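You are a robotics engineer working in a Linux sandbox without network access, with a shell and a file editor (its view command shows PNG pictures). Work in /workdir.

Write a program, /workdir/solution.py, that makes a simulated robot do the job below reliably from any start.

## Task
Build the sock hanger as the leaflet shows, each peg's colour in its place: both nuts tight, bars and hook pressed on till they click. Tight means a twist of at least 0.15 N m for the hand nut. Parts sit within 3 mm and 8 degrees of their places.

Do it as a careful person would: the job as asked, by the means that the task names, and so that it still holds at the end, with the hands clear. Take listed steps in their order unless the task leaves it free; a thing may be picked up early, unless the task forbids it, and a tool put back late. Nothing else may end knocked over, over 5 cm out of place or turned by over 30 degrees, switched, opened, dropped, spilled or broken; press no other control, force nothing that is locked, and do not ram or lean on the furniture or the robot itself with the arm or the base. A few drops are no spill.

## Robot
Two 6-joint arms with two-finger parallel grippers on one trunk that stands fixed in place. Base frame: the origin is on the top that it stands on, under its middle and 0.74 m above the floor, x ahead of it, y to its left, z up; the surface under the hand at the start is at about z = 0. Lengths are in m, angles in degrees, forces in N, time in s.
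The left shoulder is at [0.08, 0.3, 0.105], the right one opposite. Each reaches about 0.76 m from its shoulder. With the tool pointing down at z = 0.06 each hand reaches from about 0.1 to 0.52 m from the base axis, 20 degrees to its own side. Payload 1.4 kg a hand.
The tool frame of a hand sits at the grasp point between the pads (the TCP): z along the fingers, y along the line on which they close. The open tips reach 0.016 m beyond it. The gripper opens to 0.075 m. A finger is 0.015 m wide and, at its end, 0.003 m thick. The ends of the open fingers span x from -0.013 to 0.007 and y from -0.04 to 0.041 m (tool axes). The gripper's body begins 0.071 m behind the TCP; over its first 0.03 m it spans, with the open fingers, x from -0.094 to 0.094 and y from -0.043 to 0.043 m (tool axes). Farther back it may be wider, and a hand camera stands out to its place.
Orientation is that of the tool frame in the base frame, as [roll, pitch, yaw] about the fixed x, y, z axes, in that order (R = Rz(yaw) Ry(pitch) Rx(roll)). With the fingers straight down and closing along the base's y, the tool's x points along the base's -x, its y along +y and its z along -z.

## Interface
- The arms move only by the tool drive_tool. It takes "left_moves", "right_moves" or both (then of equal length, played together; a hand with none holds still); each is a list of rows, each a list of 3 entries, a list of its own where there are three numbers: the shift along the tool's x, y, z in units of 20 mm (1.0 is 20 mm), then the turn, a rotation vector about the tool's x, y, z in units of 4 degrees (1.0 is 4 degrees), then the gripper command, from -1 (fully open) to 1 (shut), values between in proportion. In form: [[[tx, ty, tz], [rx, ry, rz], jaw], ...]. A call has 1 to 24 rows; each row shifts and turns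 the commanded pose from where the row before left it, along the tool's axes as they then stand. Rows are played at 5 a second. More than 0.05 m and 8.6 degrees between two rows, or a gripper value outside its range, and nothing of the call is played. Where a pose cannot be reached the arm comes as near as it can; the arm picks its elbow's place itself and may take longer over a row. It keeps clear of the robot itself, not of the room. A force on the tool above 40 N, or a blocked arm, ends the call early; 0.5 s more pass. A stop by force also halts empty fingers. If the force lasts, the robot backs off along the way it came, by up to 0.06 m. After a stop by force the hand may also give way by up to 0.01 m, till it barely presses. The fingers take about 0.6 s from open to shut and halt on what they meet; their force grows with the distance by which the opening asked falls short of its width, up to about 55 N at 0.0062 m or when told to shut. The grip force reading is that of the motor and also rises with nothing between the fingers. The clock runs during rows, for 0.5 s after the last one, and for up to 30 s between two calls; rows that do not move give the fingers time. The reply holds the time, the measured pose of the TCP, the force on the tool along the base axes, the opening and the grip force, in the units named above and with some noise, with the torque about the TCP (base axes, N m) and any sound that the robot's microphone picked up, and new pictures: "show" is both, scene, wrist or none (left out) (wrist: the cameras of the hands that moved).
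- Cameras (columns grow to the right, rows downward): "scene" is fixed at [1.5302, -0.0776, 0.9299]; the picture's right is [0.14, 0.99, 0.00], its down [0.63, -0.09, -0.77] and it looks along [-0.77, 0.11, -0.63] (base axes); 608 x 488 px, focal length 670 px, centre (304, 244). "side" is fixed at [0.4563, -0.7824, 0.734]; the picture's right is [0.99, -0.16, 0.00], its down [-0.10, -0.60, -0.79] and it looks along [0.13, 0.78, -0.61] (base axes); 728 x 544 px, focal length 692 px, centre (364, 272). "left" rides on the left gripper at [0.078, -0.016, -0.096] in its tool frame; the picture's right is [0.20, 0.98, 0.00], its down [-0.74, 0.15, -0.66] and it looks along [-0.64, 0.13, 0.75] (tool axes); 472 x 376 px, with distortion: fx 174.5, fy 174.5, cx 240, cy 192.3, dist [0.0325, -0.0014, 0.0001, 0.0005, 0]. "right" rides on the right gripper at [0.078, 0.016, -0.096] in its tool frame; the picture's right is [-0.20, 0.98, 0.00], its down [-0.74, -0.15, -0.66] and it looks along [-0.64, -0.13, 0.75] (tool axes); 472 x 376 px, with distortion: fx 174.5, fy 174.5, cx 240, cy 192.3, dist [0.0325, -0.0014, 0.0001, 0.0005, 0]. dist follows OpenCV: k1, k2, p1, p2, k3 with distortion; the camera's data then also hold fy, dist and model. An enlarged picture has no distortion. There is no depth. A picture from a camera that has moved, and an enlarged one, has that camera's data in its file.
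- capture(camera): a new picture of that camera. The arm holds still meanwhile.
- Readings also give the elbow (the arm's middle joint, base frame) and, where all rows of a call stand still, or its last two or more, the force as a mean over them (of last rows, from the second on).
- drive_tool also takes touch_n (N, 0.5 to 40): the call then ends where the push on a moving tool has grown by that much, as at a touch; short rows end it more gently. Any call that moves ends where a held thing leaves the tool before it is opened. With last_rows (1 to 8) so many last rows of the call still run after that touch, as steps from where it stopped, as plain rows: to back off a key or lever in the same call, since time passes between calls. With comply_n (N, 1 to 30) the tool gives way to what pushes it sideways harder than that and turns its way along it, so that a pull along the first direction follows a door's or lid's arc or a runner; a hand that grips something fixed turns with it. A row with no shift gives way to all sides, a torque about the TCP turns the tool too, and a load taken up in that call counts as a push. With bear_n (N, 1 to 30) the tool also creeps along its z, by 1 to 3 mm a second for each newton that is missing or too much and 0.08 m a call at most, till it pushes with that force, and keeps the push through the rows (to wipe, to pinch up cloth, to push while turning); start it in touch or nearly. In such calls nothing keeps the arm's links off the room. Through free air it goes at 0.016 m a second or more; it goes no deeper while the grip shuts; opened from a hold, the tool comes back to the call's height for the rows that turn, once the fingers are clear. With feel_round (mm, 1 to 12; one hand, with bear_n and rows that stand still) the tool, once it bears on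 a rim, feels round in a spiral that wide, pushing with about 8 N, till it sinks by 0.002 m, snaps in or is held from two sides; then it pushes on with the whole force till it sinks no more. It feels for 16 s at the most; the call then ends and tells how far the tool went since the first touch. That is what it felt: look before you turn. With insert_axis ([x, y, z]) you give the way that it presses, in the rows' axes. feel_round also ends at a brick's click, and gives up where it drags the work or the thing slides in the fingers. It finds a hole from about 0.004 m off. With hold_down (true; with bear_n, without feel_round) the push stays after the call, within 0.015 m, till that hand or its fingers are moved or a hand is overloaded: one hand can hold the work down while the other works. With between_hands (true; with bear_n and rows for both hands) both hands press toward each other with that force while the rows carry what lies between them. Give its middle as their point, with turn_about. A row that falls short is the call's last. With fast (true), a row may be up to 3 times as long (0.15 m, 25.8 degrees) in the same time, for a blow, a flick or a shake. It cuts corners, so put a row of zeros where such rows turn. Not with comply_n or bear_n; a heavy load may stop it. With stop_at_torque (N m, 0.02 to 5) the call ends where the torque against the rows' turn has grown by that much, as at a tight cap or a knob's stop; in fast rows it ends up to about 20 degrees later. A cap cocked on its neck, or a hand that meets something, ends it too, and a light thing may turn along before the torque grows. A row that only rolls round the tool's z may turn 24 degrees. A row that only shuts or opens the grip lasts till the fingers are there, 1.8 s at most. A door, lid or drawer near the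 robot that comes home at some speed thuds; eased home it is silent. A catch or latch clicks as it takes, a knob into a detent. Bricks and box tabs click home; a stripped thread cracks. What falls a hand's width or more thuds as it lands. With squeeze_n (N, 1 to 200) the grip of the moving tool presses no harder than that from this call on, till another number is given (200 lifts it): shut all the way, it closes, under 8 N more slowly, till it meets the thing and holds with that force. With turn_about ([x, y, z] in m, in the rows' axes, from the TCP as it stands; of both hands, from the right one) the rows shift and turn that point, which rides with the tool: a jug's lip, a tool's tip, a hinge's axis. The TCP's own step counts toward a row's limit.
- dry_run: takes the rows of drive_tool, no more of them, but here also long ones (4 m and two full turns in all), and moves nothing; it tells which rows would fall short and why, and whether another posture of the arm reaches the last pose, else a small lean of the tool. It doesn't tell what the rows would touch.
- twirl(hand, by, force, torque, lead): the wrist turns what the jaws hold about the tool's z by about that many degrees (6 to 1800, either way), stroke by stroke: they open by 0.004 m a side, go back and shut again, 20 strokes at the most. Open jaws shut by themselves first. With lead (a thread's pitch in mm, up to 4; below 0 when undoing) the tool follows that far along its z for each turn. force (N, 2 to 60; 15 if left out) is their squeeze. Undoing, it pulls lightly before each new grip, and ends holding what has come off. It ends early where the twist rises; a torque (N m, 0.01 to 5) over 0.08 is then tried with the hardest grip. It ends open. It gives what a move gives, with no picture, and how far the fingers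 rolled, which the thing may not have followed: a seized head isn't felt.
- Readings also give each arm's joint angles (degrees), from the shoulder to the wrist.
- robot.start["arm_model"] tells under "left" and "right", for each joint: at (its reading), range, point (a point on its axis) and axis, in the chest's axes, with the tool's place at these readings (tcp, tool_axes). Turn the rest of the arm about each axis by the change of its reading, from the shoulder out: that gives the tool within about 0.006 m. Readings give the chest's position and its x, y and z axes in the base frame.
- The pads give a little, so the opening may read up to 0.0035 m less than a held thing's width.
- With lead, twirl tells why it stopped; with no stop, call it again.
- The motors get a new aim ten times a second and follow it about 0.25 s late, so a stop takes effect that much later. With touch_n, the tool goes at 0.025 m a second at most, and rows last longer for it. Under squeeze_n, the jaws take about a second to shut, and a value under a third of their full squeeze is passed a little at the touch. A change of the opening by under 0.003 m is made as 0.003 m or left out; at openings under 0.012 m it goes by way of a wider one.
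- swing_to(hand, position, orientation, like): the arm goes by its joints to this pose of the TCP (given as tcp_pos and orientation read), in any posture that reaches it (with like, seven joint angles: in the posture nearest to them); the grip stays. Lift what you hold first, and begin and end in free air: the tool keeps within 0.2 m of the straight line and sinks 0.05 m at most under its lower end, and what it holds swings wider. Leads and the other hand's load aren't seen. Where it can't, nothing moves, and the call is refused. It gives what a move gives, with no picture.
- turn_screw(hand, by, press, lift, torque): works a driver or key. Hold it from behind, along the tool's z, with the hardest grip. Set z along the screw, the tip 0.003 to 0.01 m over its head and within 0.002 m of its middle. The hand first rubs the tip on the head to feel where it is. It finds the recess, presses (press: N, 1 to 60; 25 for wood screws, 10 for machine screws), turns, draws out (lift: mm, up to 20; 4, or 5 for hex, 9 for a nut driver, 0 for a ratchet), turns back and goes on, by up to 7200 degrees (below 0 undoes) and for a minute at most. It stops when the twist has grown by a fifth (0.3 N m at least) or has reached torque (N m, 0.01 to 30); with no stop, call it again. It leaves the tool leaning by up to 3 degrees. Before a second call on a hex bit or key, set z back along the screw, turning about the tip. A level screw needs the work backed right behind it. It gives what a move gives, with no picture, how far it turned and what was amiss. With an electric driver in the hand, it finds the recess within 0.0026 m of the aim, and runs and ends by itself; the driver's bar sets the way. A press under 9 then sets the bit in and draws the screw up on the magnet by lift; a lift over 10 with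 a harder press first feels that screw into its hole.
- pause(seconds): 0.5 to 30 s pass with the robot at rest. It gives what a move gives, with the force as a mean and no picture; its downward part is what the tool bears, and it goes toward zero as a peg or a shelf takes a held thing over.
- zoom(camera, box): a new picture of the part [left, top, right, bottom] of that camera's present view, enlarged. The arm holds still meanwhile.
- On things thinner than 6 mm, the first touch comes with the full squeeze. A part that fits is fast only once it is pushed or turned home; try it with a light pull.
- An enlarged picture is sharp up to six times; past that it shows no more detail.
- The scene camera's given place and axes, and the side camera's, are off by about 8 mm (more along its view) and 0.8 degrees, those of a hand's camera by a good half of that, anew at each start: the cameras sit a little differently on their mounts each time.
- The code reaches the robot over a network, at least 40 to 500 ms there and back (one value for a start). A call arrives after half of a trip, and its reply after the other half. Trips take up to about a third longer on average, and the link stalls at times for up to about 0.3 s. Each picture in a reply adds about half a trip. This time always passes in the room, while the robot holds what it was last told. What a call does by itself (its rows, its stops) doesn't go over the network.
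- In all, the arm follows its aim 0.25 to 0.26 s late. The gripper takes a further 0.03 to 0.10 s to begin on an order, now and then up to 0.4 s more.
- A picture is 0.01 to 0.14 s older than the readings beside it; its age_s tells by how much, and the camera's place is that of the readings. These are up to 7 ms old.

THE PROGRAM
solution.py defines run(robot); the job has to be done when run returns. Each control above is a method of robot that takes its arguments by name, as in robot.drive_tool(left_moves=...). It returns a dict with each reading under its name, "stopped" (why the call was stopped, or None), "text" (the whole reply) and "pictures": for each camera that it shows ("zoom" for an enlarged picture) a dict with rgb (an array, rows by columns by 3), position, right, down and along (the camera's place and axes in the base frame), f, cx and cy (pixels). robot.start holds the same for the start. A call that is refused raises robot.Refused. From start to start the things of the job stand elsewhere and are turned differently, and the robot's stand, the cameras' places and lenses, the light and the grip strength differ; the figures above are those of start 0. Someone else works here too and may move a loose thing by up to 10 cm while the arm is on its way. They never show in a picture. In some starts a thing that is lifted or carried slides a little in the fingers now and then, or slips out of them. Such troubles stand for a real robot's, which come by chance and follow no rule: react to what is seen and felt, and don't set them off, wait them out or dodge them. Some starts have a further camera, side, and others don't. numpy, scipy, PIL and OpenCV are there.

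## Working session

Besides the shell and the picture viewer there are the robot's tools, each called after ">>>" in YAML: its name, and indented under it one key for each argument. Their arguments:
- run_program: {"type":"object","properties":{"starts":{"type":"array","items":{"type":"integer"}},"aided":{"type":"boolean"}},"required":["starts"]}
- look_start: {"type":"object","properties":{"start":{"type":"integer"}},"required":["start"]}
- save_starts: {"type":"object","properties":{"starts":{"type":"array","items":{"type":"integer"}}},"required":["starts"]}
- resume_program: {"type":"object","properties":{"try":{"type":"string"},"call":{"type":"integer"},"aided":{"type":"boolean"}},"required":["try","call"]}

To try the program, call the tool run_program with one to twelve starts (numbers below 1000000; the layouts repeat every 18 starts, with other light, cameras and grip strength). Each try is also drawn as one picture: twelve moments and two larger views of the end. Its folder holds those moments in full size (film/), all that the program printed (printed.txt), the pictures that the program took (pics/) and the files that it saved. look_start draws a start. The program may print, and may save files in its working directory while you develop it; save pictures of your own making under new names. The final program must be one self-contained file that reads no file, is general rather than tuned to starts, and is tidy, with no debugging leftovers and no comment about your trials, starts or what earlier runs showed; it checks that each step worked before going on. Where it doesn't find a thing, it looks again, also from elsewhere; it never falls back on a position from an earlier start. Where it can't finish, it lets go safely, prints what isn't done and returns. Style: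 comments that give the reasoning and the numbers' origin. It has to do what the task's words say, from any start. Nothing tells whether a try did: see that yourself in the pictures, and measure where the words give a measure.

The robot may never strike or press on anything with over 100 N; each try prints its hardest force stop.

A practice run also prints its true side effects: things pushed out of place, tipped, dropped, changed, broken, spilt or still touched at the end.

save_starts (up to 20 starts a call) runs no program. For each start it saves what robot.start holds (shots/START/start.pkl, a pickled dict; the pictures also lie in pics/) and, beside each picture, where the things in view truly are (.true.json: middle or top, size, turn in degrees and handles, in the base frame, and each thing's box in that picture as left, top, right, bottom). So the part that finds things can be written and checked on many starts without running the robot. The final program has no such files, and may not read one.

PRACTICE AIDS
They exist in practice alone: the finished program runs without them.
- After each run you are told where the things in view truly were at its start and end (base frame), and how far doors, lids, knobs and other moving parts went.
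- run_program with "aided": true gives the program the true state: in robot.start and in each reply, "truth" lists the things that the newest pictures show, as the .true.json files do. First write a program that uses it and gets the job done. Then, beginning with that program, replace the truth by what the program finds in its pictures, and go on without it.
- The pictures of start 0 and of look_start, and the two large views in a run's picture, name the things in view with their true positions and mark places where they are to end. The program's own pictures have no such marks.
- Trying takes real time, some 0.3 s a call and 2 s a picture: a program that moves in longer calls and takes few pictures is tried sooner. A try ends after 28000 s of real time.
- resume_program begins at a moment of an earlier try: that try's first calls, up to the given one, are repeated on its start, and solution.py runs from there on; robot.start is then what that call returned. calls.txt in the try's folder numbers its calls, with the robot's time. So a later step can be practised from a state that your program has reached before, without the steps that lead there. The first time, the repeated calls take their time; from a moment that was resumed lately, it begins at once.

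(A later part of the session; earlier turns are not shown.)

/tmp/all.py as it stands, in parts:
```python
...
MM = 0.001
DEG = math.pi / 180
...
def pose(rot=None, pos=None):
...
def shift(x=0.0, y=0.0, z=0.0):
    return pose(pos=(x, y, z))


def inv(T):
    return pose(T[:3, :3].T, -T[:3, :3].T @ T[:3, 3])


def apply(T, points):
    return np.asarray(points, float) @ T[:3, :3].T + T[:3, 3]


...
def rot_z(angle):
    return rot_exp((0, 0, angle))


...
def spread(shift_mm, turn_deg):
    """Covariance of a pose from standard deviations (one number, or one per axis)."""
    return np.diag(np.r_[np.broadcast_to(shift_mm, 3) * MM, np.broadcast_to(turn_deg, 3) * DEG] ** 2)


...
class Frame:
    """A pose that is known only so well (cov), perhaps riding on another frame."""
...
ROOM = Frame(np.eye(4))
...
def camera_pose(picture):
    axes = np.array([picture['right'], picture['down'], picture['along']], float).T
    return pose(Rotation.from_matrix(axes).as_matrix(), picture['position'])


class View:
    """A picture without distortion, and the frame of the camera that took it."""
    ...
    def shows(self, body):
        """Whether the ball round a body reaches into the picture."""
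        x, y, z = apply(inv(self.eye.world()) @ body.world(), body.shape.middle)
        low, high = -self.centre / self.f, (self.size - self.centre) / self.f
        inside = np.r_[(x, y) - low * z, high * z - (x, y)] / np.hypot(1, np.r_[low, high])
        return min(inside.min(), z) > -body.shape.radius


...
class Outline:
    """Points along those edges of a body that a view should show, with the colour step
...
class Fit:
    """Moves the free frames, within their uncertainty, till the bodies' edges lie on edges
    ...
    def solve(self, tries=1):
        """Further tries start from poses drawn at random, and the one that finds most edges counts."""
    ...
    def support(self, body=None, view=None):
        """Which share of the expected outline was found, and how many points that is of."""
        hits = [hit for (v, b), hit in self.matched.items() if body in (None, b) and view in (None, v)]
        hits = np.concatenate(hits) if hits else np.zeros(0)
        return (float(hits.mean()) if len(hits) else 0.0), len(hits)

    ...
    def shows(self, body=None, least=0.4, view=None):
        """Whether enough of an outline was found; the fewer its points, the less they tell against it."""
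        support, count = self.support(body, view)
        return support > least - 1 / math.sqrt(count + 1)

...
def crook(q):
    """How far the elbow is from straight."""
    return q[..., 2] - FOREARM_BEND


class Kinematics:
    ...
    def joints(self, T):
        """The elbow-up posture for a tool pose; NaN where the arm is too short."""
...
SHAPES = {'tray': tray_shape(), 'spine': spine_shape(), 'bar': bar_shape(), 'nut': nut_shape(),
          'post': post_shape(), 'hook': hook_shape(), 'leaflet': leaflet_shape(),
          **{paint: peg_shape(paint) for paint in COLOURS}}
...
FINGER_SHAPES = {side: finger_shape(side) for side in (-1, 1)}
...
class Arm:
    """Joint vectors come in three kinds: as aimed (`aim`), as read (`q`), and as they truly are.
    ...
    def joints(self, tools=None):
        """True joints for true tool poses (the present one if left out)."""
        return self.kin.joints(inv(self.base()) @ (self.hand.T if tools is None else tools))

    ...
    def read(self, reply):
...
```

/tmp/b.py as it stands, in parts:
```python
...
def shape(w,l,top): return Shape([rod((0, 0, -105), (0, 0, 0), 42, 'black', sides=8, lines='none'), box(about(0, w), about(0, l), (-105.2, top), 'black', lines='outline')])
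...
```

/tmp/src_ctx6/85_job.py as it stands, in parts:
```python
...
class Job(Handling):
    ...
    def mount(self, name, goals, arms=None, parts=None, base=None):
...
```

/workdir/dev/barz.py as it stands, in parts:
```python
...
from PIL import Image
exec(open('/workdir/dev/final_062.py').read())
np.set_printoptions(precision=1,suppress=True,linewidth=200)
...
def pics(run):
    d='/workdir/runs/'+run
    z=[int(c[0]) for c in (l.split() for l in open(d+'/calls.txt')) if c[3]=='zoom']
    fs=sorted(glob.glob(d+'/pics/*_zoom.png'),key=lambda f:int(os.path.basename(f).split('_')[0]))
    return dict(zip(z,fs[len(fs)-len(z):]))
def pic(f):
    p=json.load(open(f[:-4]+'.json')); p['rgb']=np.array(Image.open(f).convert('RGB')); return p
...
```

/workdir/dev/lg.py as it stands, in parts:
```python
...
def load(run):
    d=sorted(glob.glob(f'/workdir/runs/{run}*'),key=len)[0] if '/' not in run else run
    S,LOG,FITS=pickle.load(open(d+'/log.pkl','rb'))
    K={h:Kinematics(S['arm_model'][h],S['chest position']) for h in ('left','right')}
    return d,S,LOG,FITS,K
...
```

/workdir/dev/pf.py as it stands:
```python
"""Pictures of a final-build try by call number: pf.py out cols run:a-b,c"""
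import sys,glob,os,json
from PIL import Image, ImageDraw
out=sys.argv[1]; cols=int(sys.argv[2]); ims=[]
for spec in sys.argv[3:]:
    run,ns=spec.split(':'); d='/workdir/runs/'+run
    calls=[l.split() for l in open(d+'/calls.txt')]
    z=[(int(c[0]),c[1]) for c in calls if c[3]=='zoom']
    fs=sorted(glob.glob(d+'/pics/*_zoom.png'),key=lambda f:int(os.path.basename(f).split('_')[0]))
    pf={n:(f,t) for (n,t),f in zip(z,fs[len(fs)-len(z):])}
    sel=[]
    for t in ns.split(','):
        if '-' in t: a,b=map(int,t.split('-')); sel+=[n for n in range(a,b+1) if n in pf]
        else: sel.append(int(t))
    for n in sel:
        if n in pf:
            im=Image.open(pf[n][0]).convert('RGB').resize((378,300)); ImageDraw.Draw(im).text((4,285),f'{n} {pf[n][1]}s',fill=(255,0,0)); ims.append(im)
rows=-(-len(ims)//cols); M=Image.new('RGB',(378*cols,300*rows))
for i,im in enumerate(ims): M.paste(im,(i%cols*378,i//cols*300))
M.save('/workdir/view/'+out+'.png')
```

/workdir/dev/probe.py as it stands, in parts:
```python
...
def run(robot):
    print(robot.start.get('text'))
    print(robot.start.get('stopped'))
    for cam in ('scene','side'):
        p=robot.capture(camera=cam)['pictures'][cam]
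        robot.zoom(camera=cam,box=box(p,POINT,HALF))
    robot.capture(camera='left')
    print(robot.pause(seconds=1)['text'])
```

View /workdir/view/m117.png

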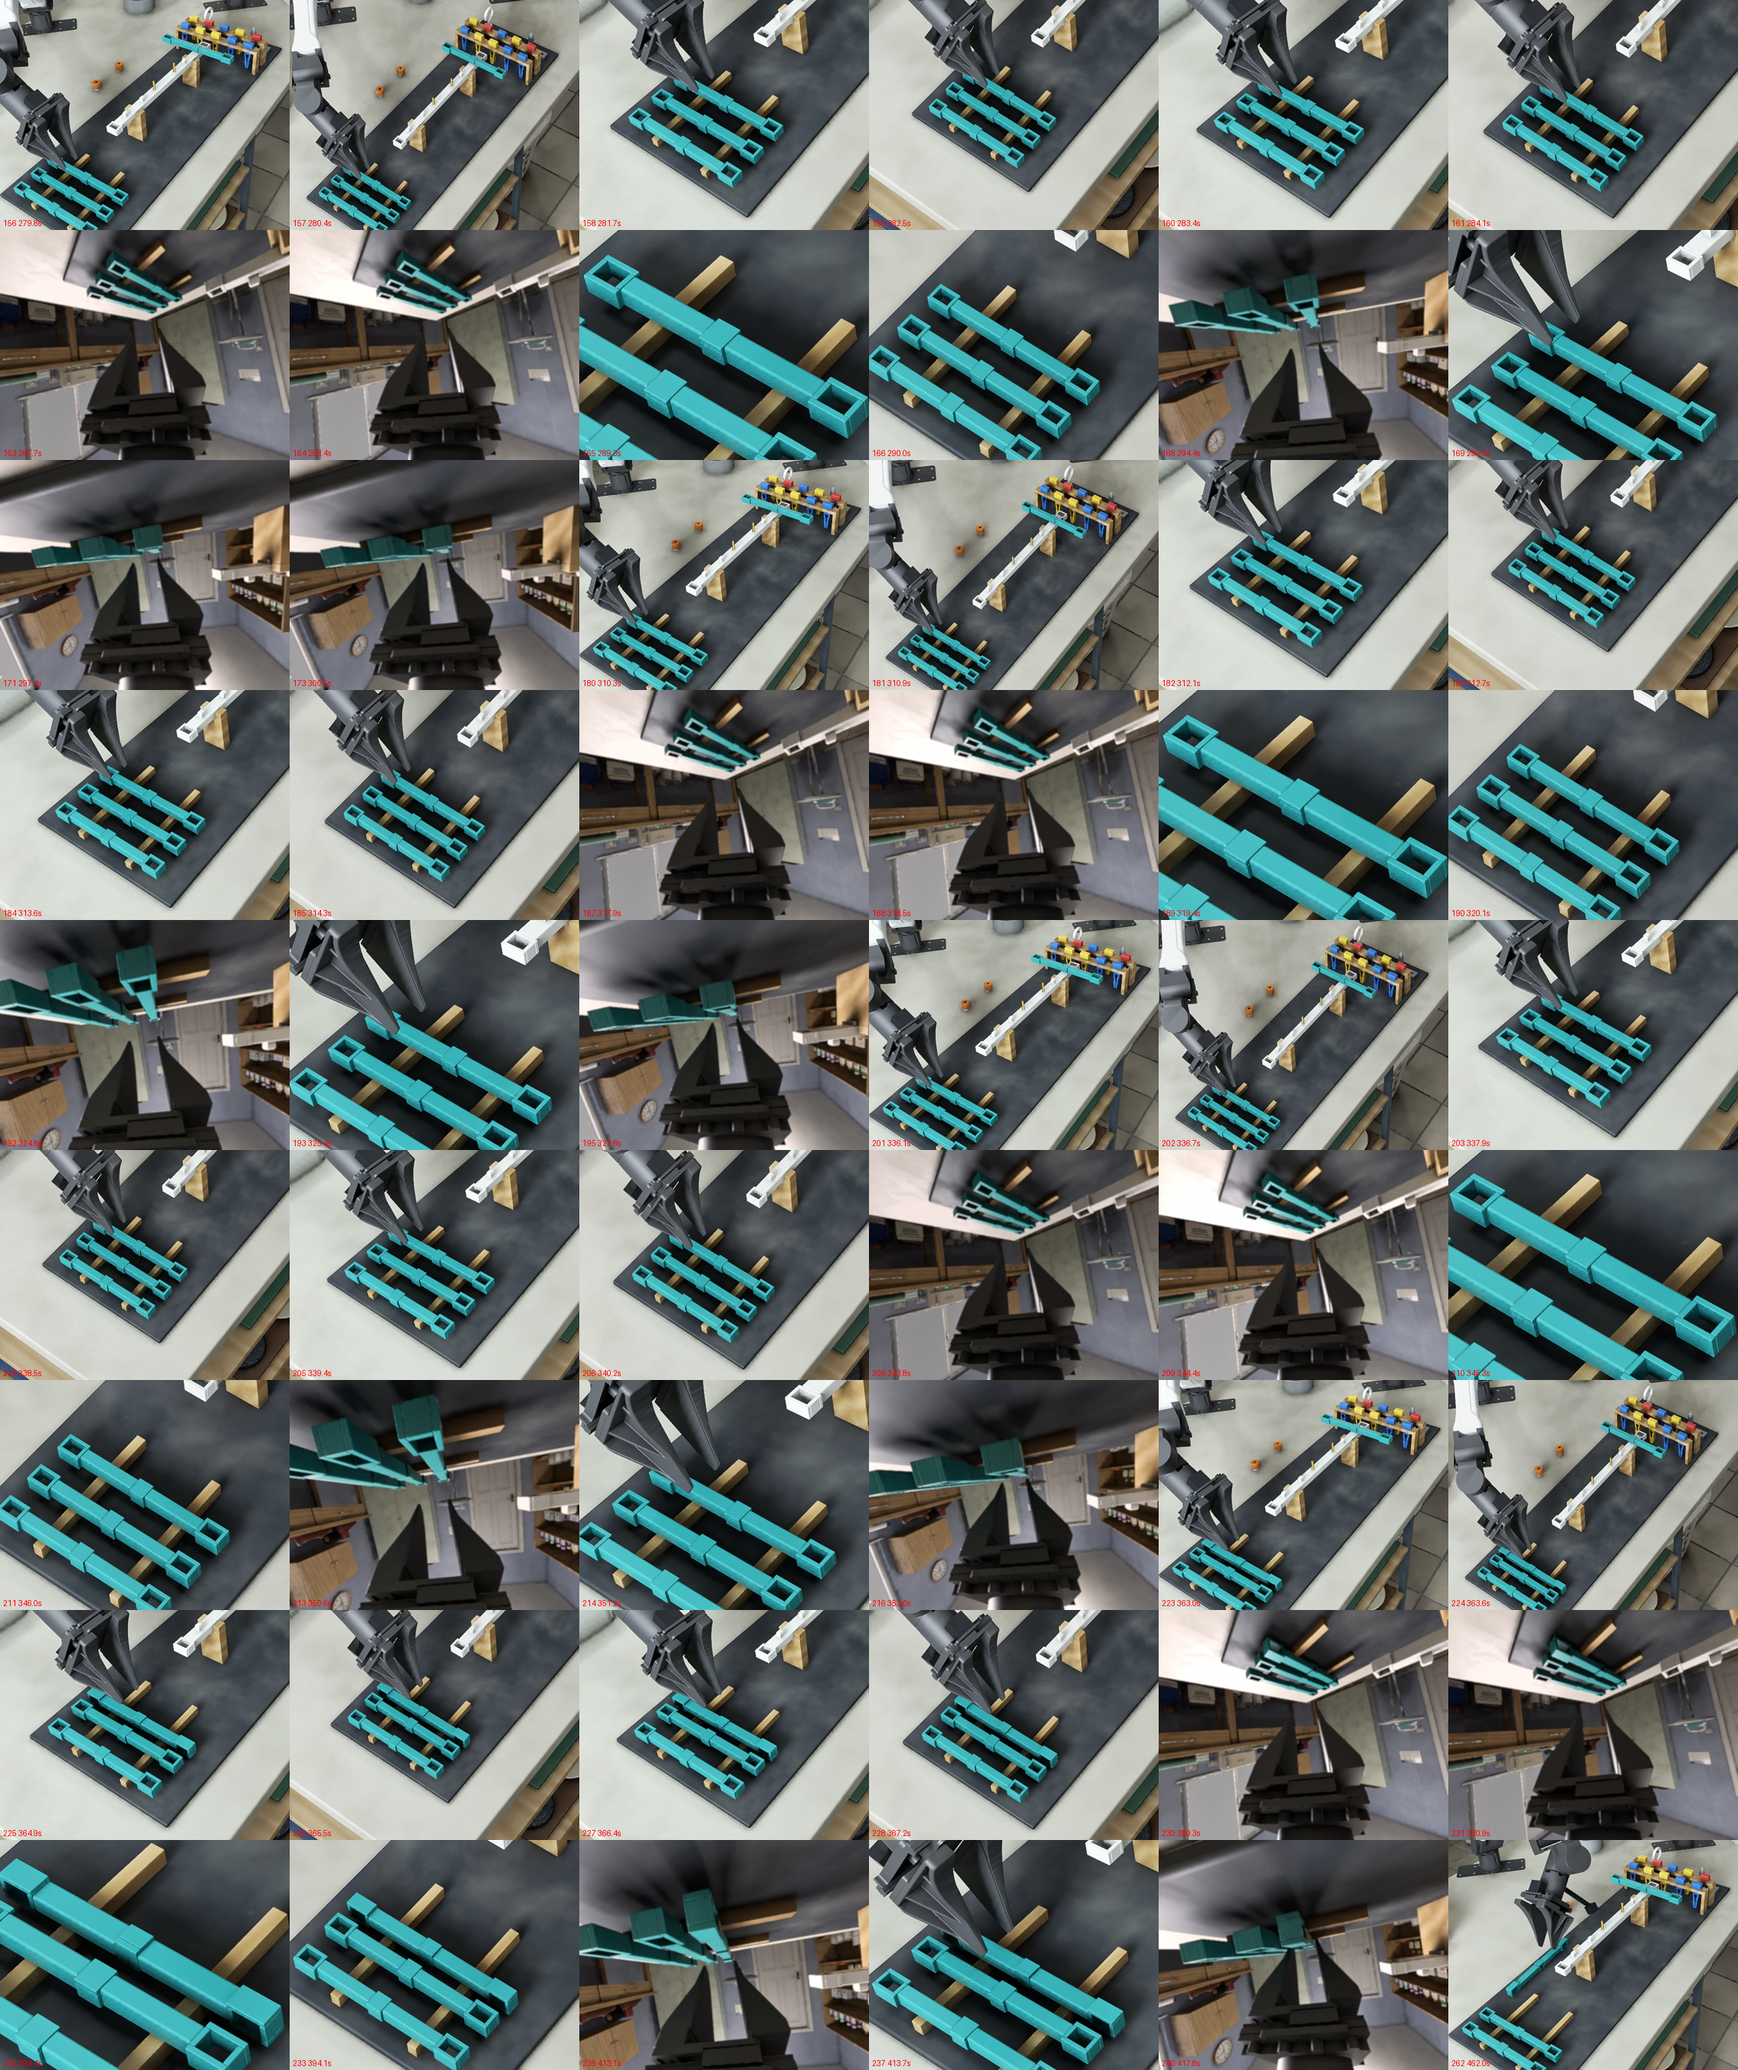

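```bash
cd /workdir && awk '$1>=118 && $1<=222 {printf "%s:%s ", $1,substr($4,1,5)}' runs/062_start141/calls.txt; echo; cat > dev/h141.py <<'EOF'
import sys
sys.argv=['x']
__name__='lib'
exec(open('/workdir/dev/barz.py').read())
import pickle
KIT=pose(rot_z(-45*DEG),(0.5165,-0.0075,0))
sys.path.insert(0,'/workdir/dev')
run='062_start141'; pf=pics(run)
S=pickle.load(open('/workdir/runs/064_start141/log.pkl','rb')); F=S[2][-1]; S=S[0]
S['pictures']={os.path.basename(f)[4:-4]:pic(f) for f in glob.glob('/workdir/runs/064_start141/pics/000_*.png')}
class R: start=S
arm=Arm(R,'right'); mount=F['arms']['right'][2]
tray=Frame(KIT.copy(),None,ROOM,SHAPES['tray'],'tray')
bars=[Frame(shift((222.7+41*i)*MM,0,0.02),None,tray,SHAPES['bar'],'bar') for i in (1,2,3)]
spine=Frame(shift(z=.088),None,tray,SHAPES['spine'],'spine')
ims=[]
for n in sorted(pf):
    if not 135<=n<=217: continue
    p=pic(pf[n]); C=camera_pose(p)
    if C[2,3]>0.4: continue
    told=C@inv(arm.told_mount); q=arm.kin.joints(told)
    hand=Frame(told.copy(),spread(14,4)); eye=Frame(mount.copy(),None,hand)
    fingers=[Frame(shift(y=s*.0168),None,hand,FINGER_SHAPES[s],'finger') for s in (-1,1)]
    v=View(p,eye); sc=[tray,spine]+bars
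    fit=Fit([v],sc,sc+fingers,[hand]).solve(25)
    T=inv(KIT)@hand.T
    print(n,'%.2f/%d'%fit.support(),'tip',apply(T,(.006,0,.016))*1e3,'tilt',round(math.degrees(math.acos(-T[2,2]))),'told tip',apply(inv(KIT)@told,(.006,0,.016))*1e3,round(math.degrees(math.acos(-told[2,2]))),'q',q/DEG,'crook',round(crook(q)/DEG),'sd',np.sqrt(np.diag(fit.cov))*np.array([1e3]*3+[57.3]*3))
    im=v.rgb[:,:,::-1].copy()
    for b in sc+fingers:
        if v.shows(b):
            for u,w in Outline(v,b,sc+fingers,3).start: im[min(int(w+.5),im.shape[0]-1),min(int(u+.5),im.shape[1]-1)]=(0,0,255)
    cv2.putText(im,str(n),(5,25),0,.8,(0,255,0),2); ims.append(cv2.resize(im,(566,451)))
while len(ims)%3: ims.append(0*ims[0])
cv2.imwrite('/workdir/view/m118.png',np.vstack([np.hstack(ims[i:i+3]) for i in range(0,min(len(ims),9),3)]))
EOF
export OMP_NUM_THREADS=1 OPENBLAS_NUM_THREADS=1; python3 dev/h141.py
```

```text
118:zoom 119:zoom 120:drive 121:drive 122:zoom 123:zoom 124:drive 125:zoom 126:zoom 127:drive 128:zoom 129:swing 130:drive 131:drive 132:drive 133:drive 134:zoom 135:zoom 136:zoom 137:zoom 138:zoom 139:zoom 140:drive 141:zoom 142:zoom 143:zoom 144:zoom 145:drive 146:zoom 147:zoom 148:drive 149:zoom 150:swing 151:swing 152:drive 153:drive 154:drive 155:drive 156:zoom 157:zoom 158:zoom 159:zoom 160:zoom 161:zoom 162:drive 163:zoom 164:zoom 165:zoom 166:zoom 167:drive 168:zoom 169:zoom 170:drive 171:zoom 172:pause 173:zoom 174:swing 175:swing 176:drive 177:drive 178:drive 179:drive 180:zoom 181:zoom 182:zoom 183:zoom 184:zoom 185:zoom 186:drive 187:zoom 188:zoom 189:zoom 190:zoom 191:drive 192:zoom 193:zoom 194:drive 195:zoom 196:swing 197:drive 198:drive 199:drive 200:drive 201:zoom 202:zoom 203:zoom 204:zoom 205:zoom 206:zoom 207:drive 208:zoom 209:zoom 210:zoom 211:zoom 212:drive 213:zoom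 214:zoom 215:drive 216:zoom 217:swing 218:swing 219:drive 220:drive 221:drive 222:drive 
141 0.74/246 tip [234.7 -70.5 128.1] tilt 46 told tip [232.4 -68.1 137.4] 48 q [ 8.5 34.3 64.5 32.9  1.7  0.4] crook 51 sd [0.3 0.5 0.2 0.2 0.1 0.1]
142 0.75/246 tip [234.4 -70.6 128.3] tilt 46 told tip [232.3 -68.1 137.4] 48 q [ 8.5 34.3 64.5 32.9  1.7  0.3] crook 51 sd [0.3 0.5 0.2 0.2 0.1 0.1]
146 0.86/265 tip [273.3 -18.2  63.4] tilt 60 told tip [272.4 -17.8  69. ] 61 q [  0.2  49.4  62.   14.1 -34.2 -25.5] crook 48 sd [0.  0.1 0.2 0.1 0.1 0.1]
149 0.78/222 tip [273.7 -12.9  45.9] tilt 60 told tip [269.6 -10.1  50.9] 61 q [  0.9  51.8  61.4  12.7 -34.1 -24.7] crook 48 sd [0.1 0.2 0.3 0.1 0.1 0.1]
163 0.76/243 tip [234.7 -74.9 125.4] tilt 46 told tip [232.5 -72.2 134.4] 48 q [ 8.3 33.6 66.1 32.2  2.1  0.4] crook 52 sd [0.3 0.5 0.2 0.2 0.1 0.1]
164 0.75/243 tip [234.7 -74.9 125.4] tilt 46 told tip [232.5 -72.2 134.4] 48 q [ 8.3 33.6 66.1 32.2  2.1  0.4] crook 52 sd [0.3 0.5 0.2 0.2 0.1 0.1]
168 0.76/239 tip [272.5 -42.3  61. ] tilt 60 told tip [272.3 -41.6  65.6] 61 q [ -1.7  45.5  69.3  12.  -36.  -27.2] crook 56 sd [0.1 0.2 0.3 0.1 0.1 0.1]
171 0.57/238 tip [274.4 -37.2  41.6] tilt 59 told tip [271.3 -33.5  46. ] 60 q [ -1.   48.3  68.4  10.6 -35.4 -26.5] crook 55 sd [0.1 0.3 0.1 0.1 0.1 0.1]
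173 0.55/240 tip [274.2 -37.2  41.6] tilt 59 told tip [271.2 -33.2  46. ] 60 q [ -0.9  48.3  68.3  10.6 -35.4 -26.5] crook 55 sd [0.1 0.3 0.2 0.1 0.1 0.1]
187 0.76/244 tip [233.1 -73.2 129.2] tilt 46 told tip [231.3 -70.8 138.2] 48 q [ 8.5 33.6 65.4 32.8  2.1  0.5] crook 52 sd [0.3 0.5 0.2 0.2 0.1 0.1]
188 0.75/244 tip [233.1 -73.2 129.2] tilt 46 told tip [231.3 -70.8 138.3] 48 q [ 8.5 33.6 65.4 32.7  2.1  0.5] crook 52 sd [0.3 0.5 0.2 0.2 0.1 0.1]
192 0.77/274 tip [273.  -30.6  62.5] tilt 58 told tip [272.5 -29.8  67.2] 59 q [ -0.3  48.8  61.4  18.5 -33.6 -27.6] crook 48 sd [0.1 0.1 0.2 0.1 0.1 0.1]
195 0.72/220 tip [270.7 -24.5  39.5] tilt 59 told tip [266.9 -21.3  44.3] 59 q [  0.6  50.8  63.   14.8 -33.6 -25.9] crook 49 sd [0.1 0.2 0.1 0.1 0.1 0.1]
208 0.75/246 tip [233.1 -71.3 123.6] tilt 46 told tip [230.8 -68.7 132.6] 48 q [ 8.7 33.9 66.1 31.8  2.2  0.5] crook 52 sd [0.3 0.5 0.2 0.2 0.1 0.1]
209 0.74/244 tip [232.9 -71.2 123.7] tilt 46 told tip [230.7 -68.7 132.6] 48 q [ 8.7 33.9 66.1 31.8  2.2  0.5] crook 52 sd [0.3 0.5 0.2 0.2 0.1 0.1]
213 0.86/257 tip [271.7 -20.7  61.6] tilt 59 told tip [270.9 -20.1  67.3] 60 q [  0.4  49.3  61.7  15.7 -33.2 -25.5] crook 48 sd [0.1 0.1 0.2 0.1 0.1 0.1]
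216 0.81/220 tip [270.6 -13.5  36.7] tilt 58 told tip [266.8 -10.   42.2] 59 q [  1.4  52.7  60.4  14.5 -32.6 -24.6] crook 47 sd [0.2 0.2 0.3 0.1 0.1 0.1]
```

```bash
cd /workdir && awk '$1>=60 && $1<=135 {printf "%s:%s ", $1,substr($4,1,5)}' runs/062_start141/calls.txt; echo; sed -i 's/if not 135<=n<=217/if not 85<=n<=135/; s/for i in (1,2,3)\]/for i in (0,1,2,3)]/; s/    told=C@inv/    bars[0].T=shift(.2227,0,.02) if n<105 else shift(-.135,0,.089)\n    told=C@inv/' dev/h141.py; export OMP_NUM_THREADS=1 OPENBLAS_NUM_THREADS=1; python3 dev/h141.py;  python3 dev/pf.py m117 5 062_start141:84-139
```

```text
60:zoom 61:swing 62:swing 63:swing 64:swing 65:drive 66:drive 67:drive 68:drive 69:zoom 70:zoom 71:drive 72:drive 73:drive 74:zoom 75:zoom 76:drive 77:zoom 78:zoom 79:drive 80:zoom 81:swing 82:swing 83:drive 84:drive 85:drive 86:drive 87:zoom 88:zoom 89:drive 90:drive 91:drive 92:zoom 93:zoom 94:drive 95:drive 96:zoom 97:zoom 98:drive 99:zoom 100:zoom 101:drive 102:zoom 103:zoom 104:drive 105:zoom 106:swing 107:drive 108:drive 109:drive 110:drive 111:zoom 112:zoom 113:zoom 114:swing 115:zoom 116:zoom 117:swing 118:zoom 119:zoom 120:drive 121:drive 122:zoom 123:zoom 124:drive 125:zoom 126:zoom 127:drive 128:zoom 129:swing 130:drive 131:drive 132:drive 133:drive 134:zoom 135:zoom 
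87 0.65/134 tip [ -62.6 -192.4   17.3] tilt 46 told tip [ -68.5 -195.7   23.9] 48 q [ 54.    1.3 132.3  15.7  39.3  24.7] crook 119 sd [0.7 1.5 0.7 0.3 0.1 0.2]
92 0.68/207 tip [ -59.5 -185.5   36.2] tilt 46 told tip [ -61.  -204.9   43.7] 48 q [ 54.   -0.4 129.   23.1  40.8  21.8] crook 115 sd [0.3 0.7 0.5 0.1 0.1 0.1]
96 0.65/415 tip [-13.1 -64.1 158.1] tilt 28 told tip [-16.6 -62.  164.5] 32 q [32.7 27.9 59.7 60.7 -1.3 -2. ] crook 46 sd [0.4 0.4 0.2 0.1 0.1 0. ]
97 0.74/370 tip [-13.6 -64.5 157.7] tilt 29 told tip [-16.7 -62.  164.4] 32 q [32.7 27.9 59.7 60.7 -1.3 -2. ] crook 46 sd [0.3 0.3 0.2 0.1 0.1 0. ]
99 0.74/306 tip [ 214.8 -112.6  112.2] tilt 61 told tip [ 217.1 -114.5  117.4] 61 q [ -3.7  22.2  94.2  11.  -37.4 -28.3] crook 80 sd [0.3 0.4 0.3 0.1 0.1 0.1]
100 0.85/358 tip [ 216.3 -113.3  112.1] tilt 61 told tip [ 217.  -114.5  117.4] 61 q [ -3.7  22.2  94.3  11.  -37.4 -28.3] crook 80 sd [0.2 0.3 0.2 0.1 0.1 0. ]
102 0.87/277 tip [227.4 -30.9  58.5] tilt 55 told tip [223.8 -29.2  64.4] 56 q [  4.3  41.1  73.8  14.6 -28.7 -26. ] crook 60 sd [0.1 0.1 0.2 0.1 0.1 0.1]
105 0.72/239 tip [226.3 -21.5  31.3] tilt 54 told tip [221.6 -20.6  37.8] 54 q [  5.2  45.2  71.7  14.5 -28.  -25.6] crook 58 sd [0.1 0.3 0.2 0.1 0.1 0.1]
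111 0.58/305 tip [-137.1  -29.6  104.9] tilt 52 told tip [-144.2  -27.6  117.5] 55 q [ 50.2  12.4 104.5   8.3   6.8   5. ] crook 91 sd [0.1 0.1 0.2 0.1 0.  0. ]
115 0.58/291 tip [-136.8  -29.1   98.9] tilt 51 told tip [-141.7  -26.8  111. ] 54 q [ 49.   13.3 104.1   8.7   4.5   5.2] crook 90 sd [0.2 0.1 0.3 0.1 0.1 0.1]
118 0.60/302 tip [-135.9  -29.1   88.7] tilt 52 told tip [-142.3  -25.1  101.9] 55 q [ 49.7  13.9 106.1   5.4   6.    4.4] crook 92 sd [0.1 0.1 0.2 0.1 0.  0.1]
122 0.65/318 tip [-134.7  -33.8  112.5] tilt 54 told tip [-141.4  -33.2  125.9] 57 q [ 49.7   9.8 107.1   6.4   6.1   4.4] crook 93 sd [0.1 0.1 0.2 0.1 0.  0.1]
125 0.77/287 tip [275.6 -34.2  72.6] tilt 61 told tip [274.9 -33.2  77.3] 61 q [ -1.1  46.3  65.6  13.8 -35.3 -26.9] crook 52 sd [0.1 0.1 0.2 0.1 0.1 0.1]
128 0.73/215 tip [274.2 -24.9  43.9] tilt 60 told tip [270.6 -20.4  48.7] 60 q [  0.1  50.4  64.   12.4 -34.7 -25.9] crook 50 sd [0.1 0.2 0.3 0.1 0.1 0.1]
```

View /workdir/view/m117.png

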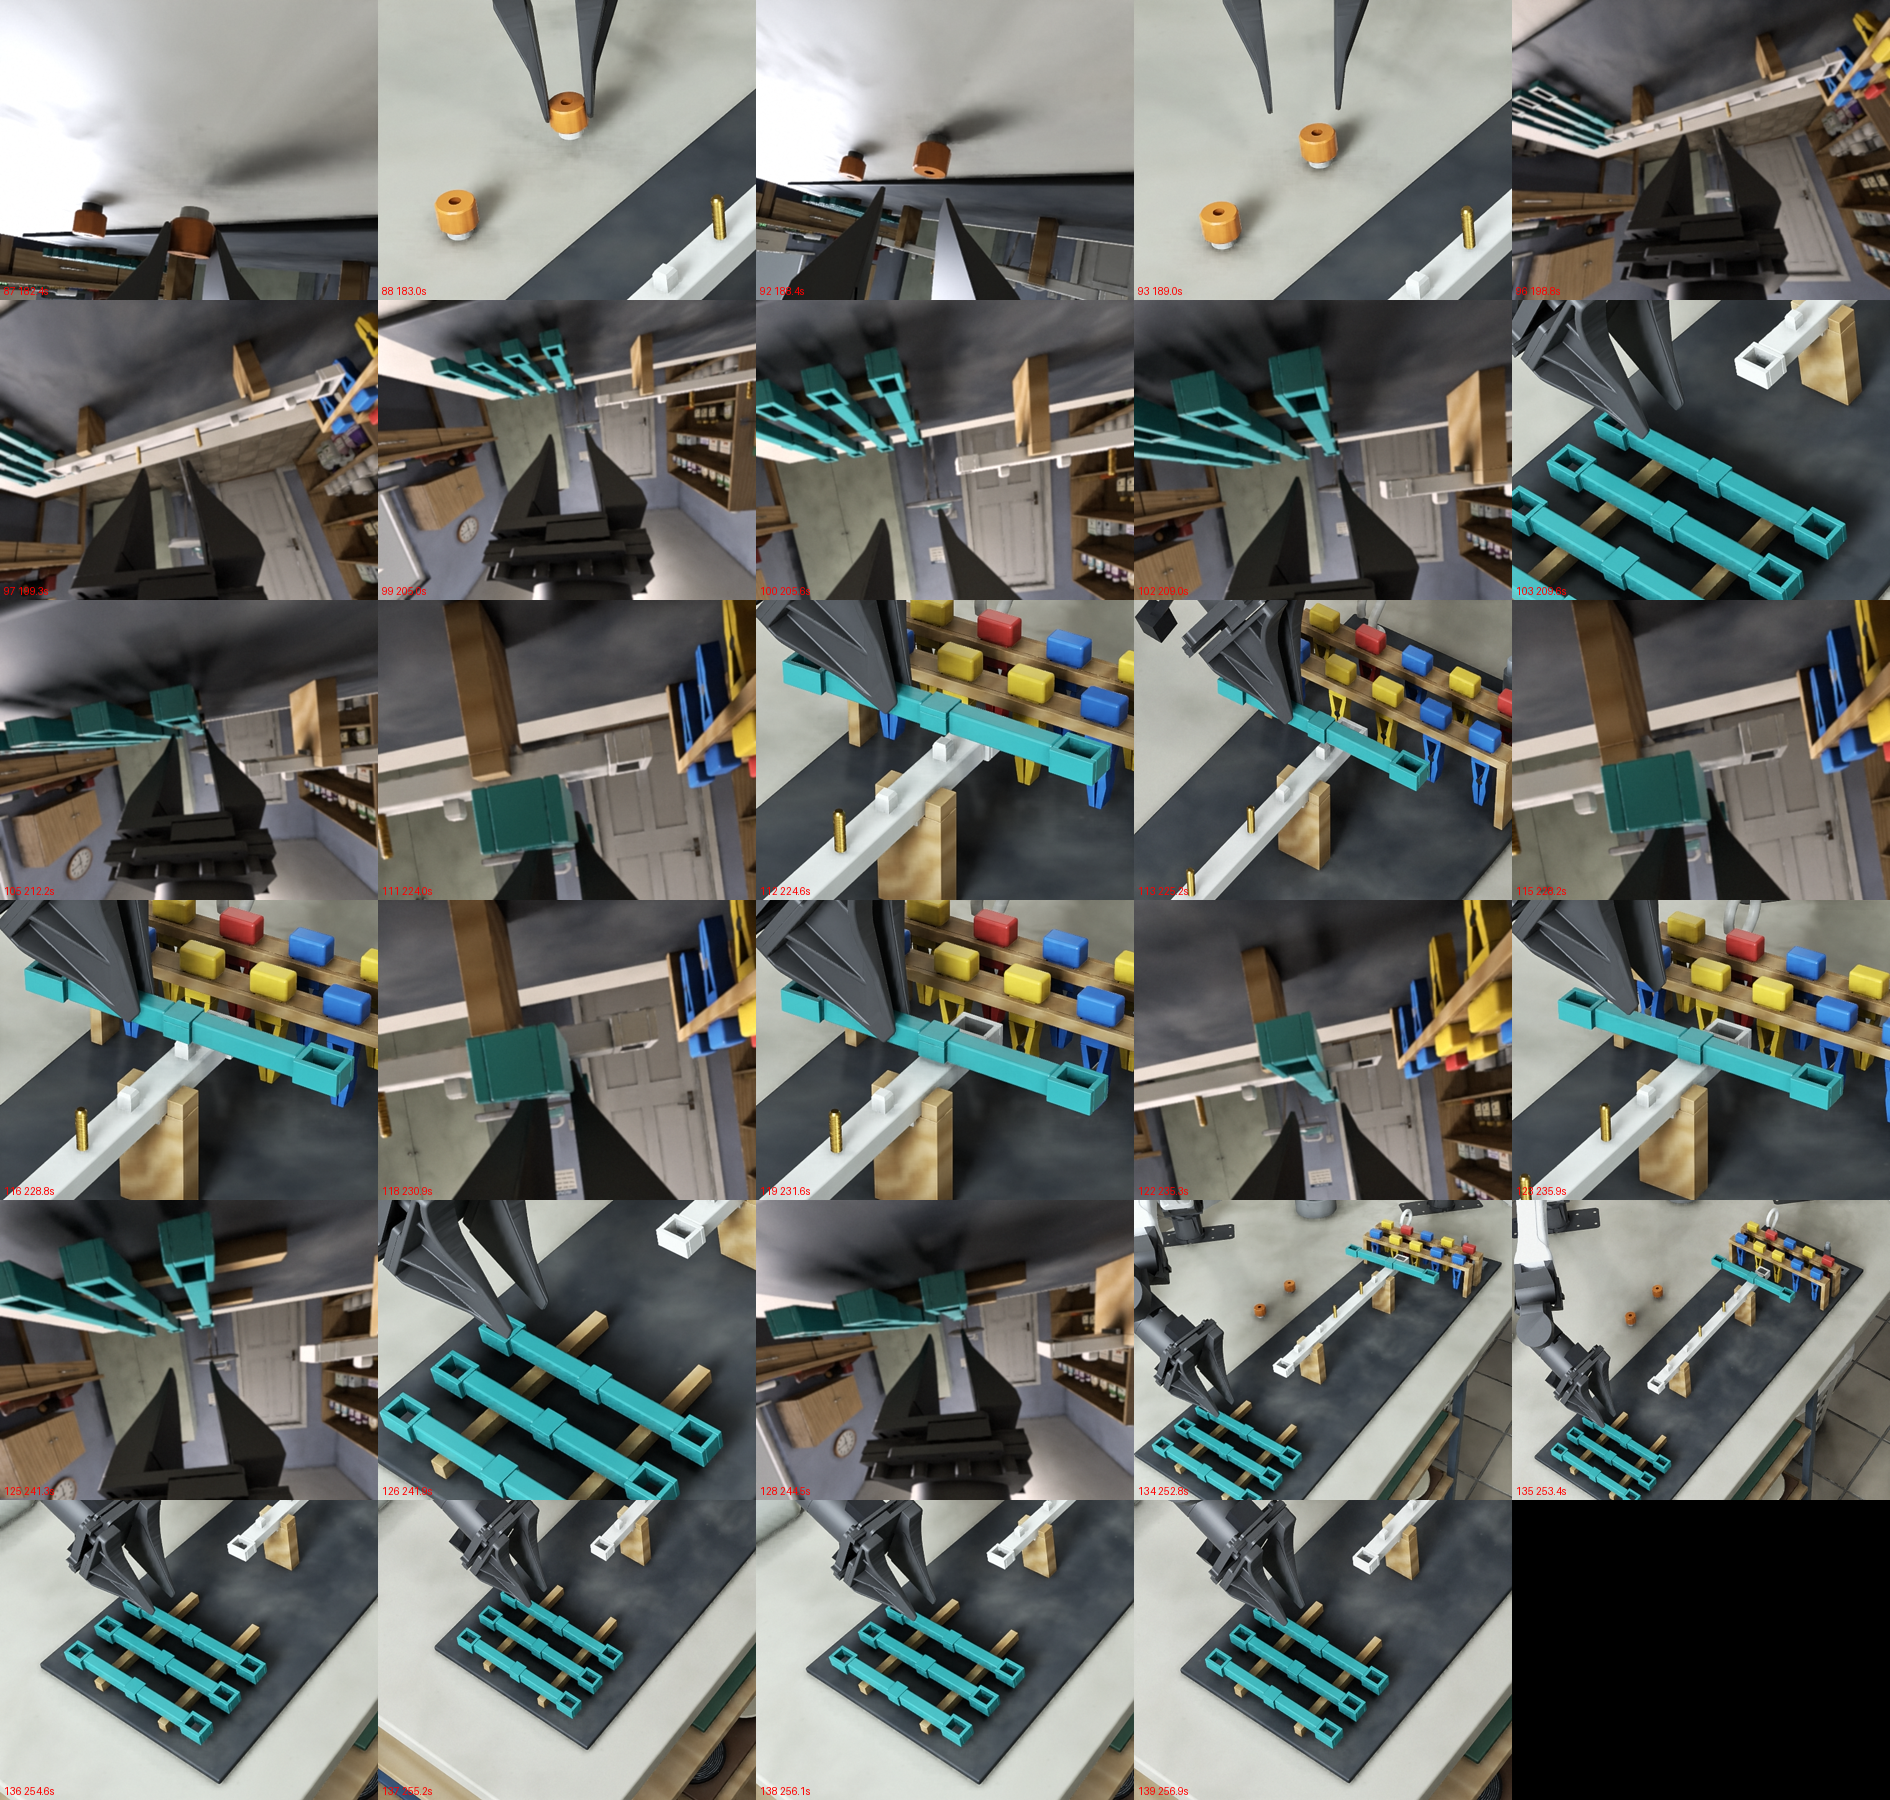

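```bash
cd /workdir; ls; ls src dev | head -150; md5sum solution.py dev/final_062.py; wc -l src/*; cat dev/build.sh
```

```text
dev
pics
runs
shots
solution.py
src
start0
view
dev:
aims.py
an17.py
an5.py
ba.pkl
ba.py
ba0.py
ba2.pkl
ba2.py
barz.py
bias.py
build.sh
calib.py
calls.py
drift.py
drops.py
e10.py
e11.py
e12.py
e13.py
e14.py
e15.py
e16.py
e17.py
e18.py
e19.py
e2.py
e20.py
e21.py
e22.py
e23.py
e24.py
e25.py
e26.py
e27.py
e28.py
e29.py
e3.py
e30.py
e31.py
e32.py
e33.py
e34.py
e35.py
e36.py
e37.py
e4.py
e5.py
e6.py
e7.py
e8.py
e9.py
ed.py
ends.py
env.py
explib.py
far.py
far2.py
feas.py
final_055.py
final_058.py
final_062.py
fing.pkl
fing0.py
fing1.py
flip.py
flush.py
flush2.py
gapstat.py
gba.py
h141.py
held.py
hooks.py
jlog.py
kin0.py
leaf.py
leaf2.py
leaf3.py
leaf4.py
leaf5.py
leaflets.pkl
lg.py
lint.py
mock.py
model.py
montage.py
nutmap.py
nutmc.py
nutmc2.py
nutmc3.py
nutmc4.py
off.py
ov.py
pecks.py
pf.py
pfl.py
pk.sh
post1.py
post2.py
post3.py
pp.py
probe.py
reads.py
refit.py
replay.py
right.py
sim.py
snaps.py
src_038
src_039
src_041
src_042
src_043
src_044
src_045
src_046
src_049
src_054
src_055
src_056
src_057
src_058
src_059
src_060
src_061
src_062
st111.pkl
st111.py
st111b.py
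st111c.py
st111d.py
strokes.py
sv.py
t1.py
t10.py
t11.py
t12.py
t2.py
t3.py
t4.py
t5.py
t6.py
t7.py
t8.py
t9.py
tight.py
tr.sh
tri.py
tv.sh
xlib.py
14f37b84be308a6fb4de12d5f0b621bc  solution.py
90f001ff6b04ddf2954c0305c57da7e9  dev/final_062.py
   108 src/10_math.py
   137 src/20_shape.py
   345 src/30_vision.py
    98 src/40_kinematics.py
   132 src/50_things.py
   325 src/60_arm.py
   244 src/70_cell.py
   546 src/75_finding.py
   722 src/80_handling.py
   298 src/85_job.py
  2955 total
#!/bin/bash
# build.sh [experiment.py [checkpoint.pkl]]
cd /workdir
if [ -n "$1" ]; then cat src/*.py dev/hooks.py "$1" > solution.py; else cat src/*.py | grep -v '^\s*say(' > solution.py; fi
if [ -n "$2" ]; then echo "CHECKPOINT='$(base64 -w0 $2)'" >> solution.py; fi
```

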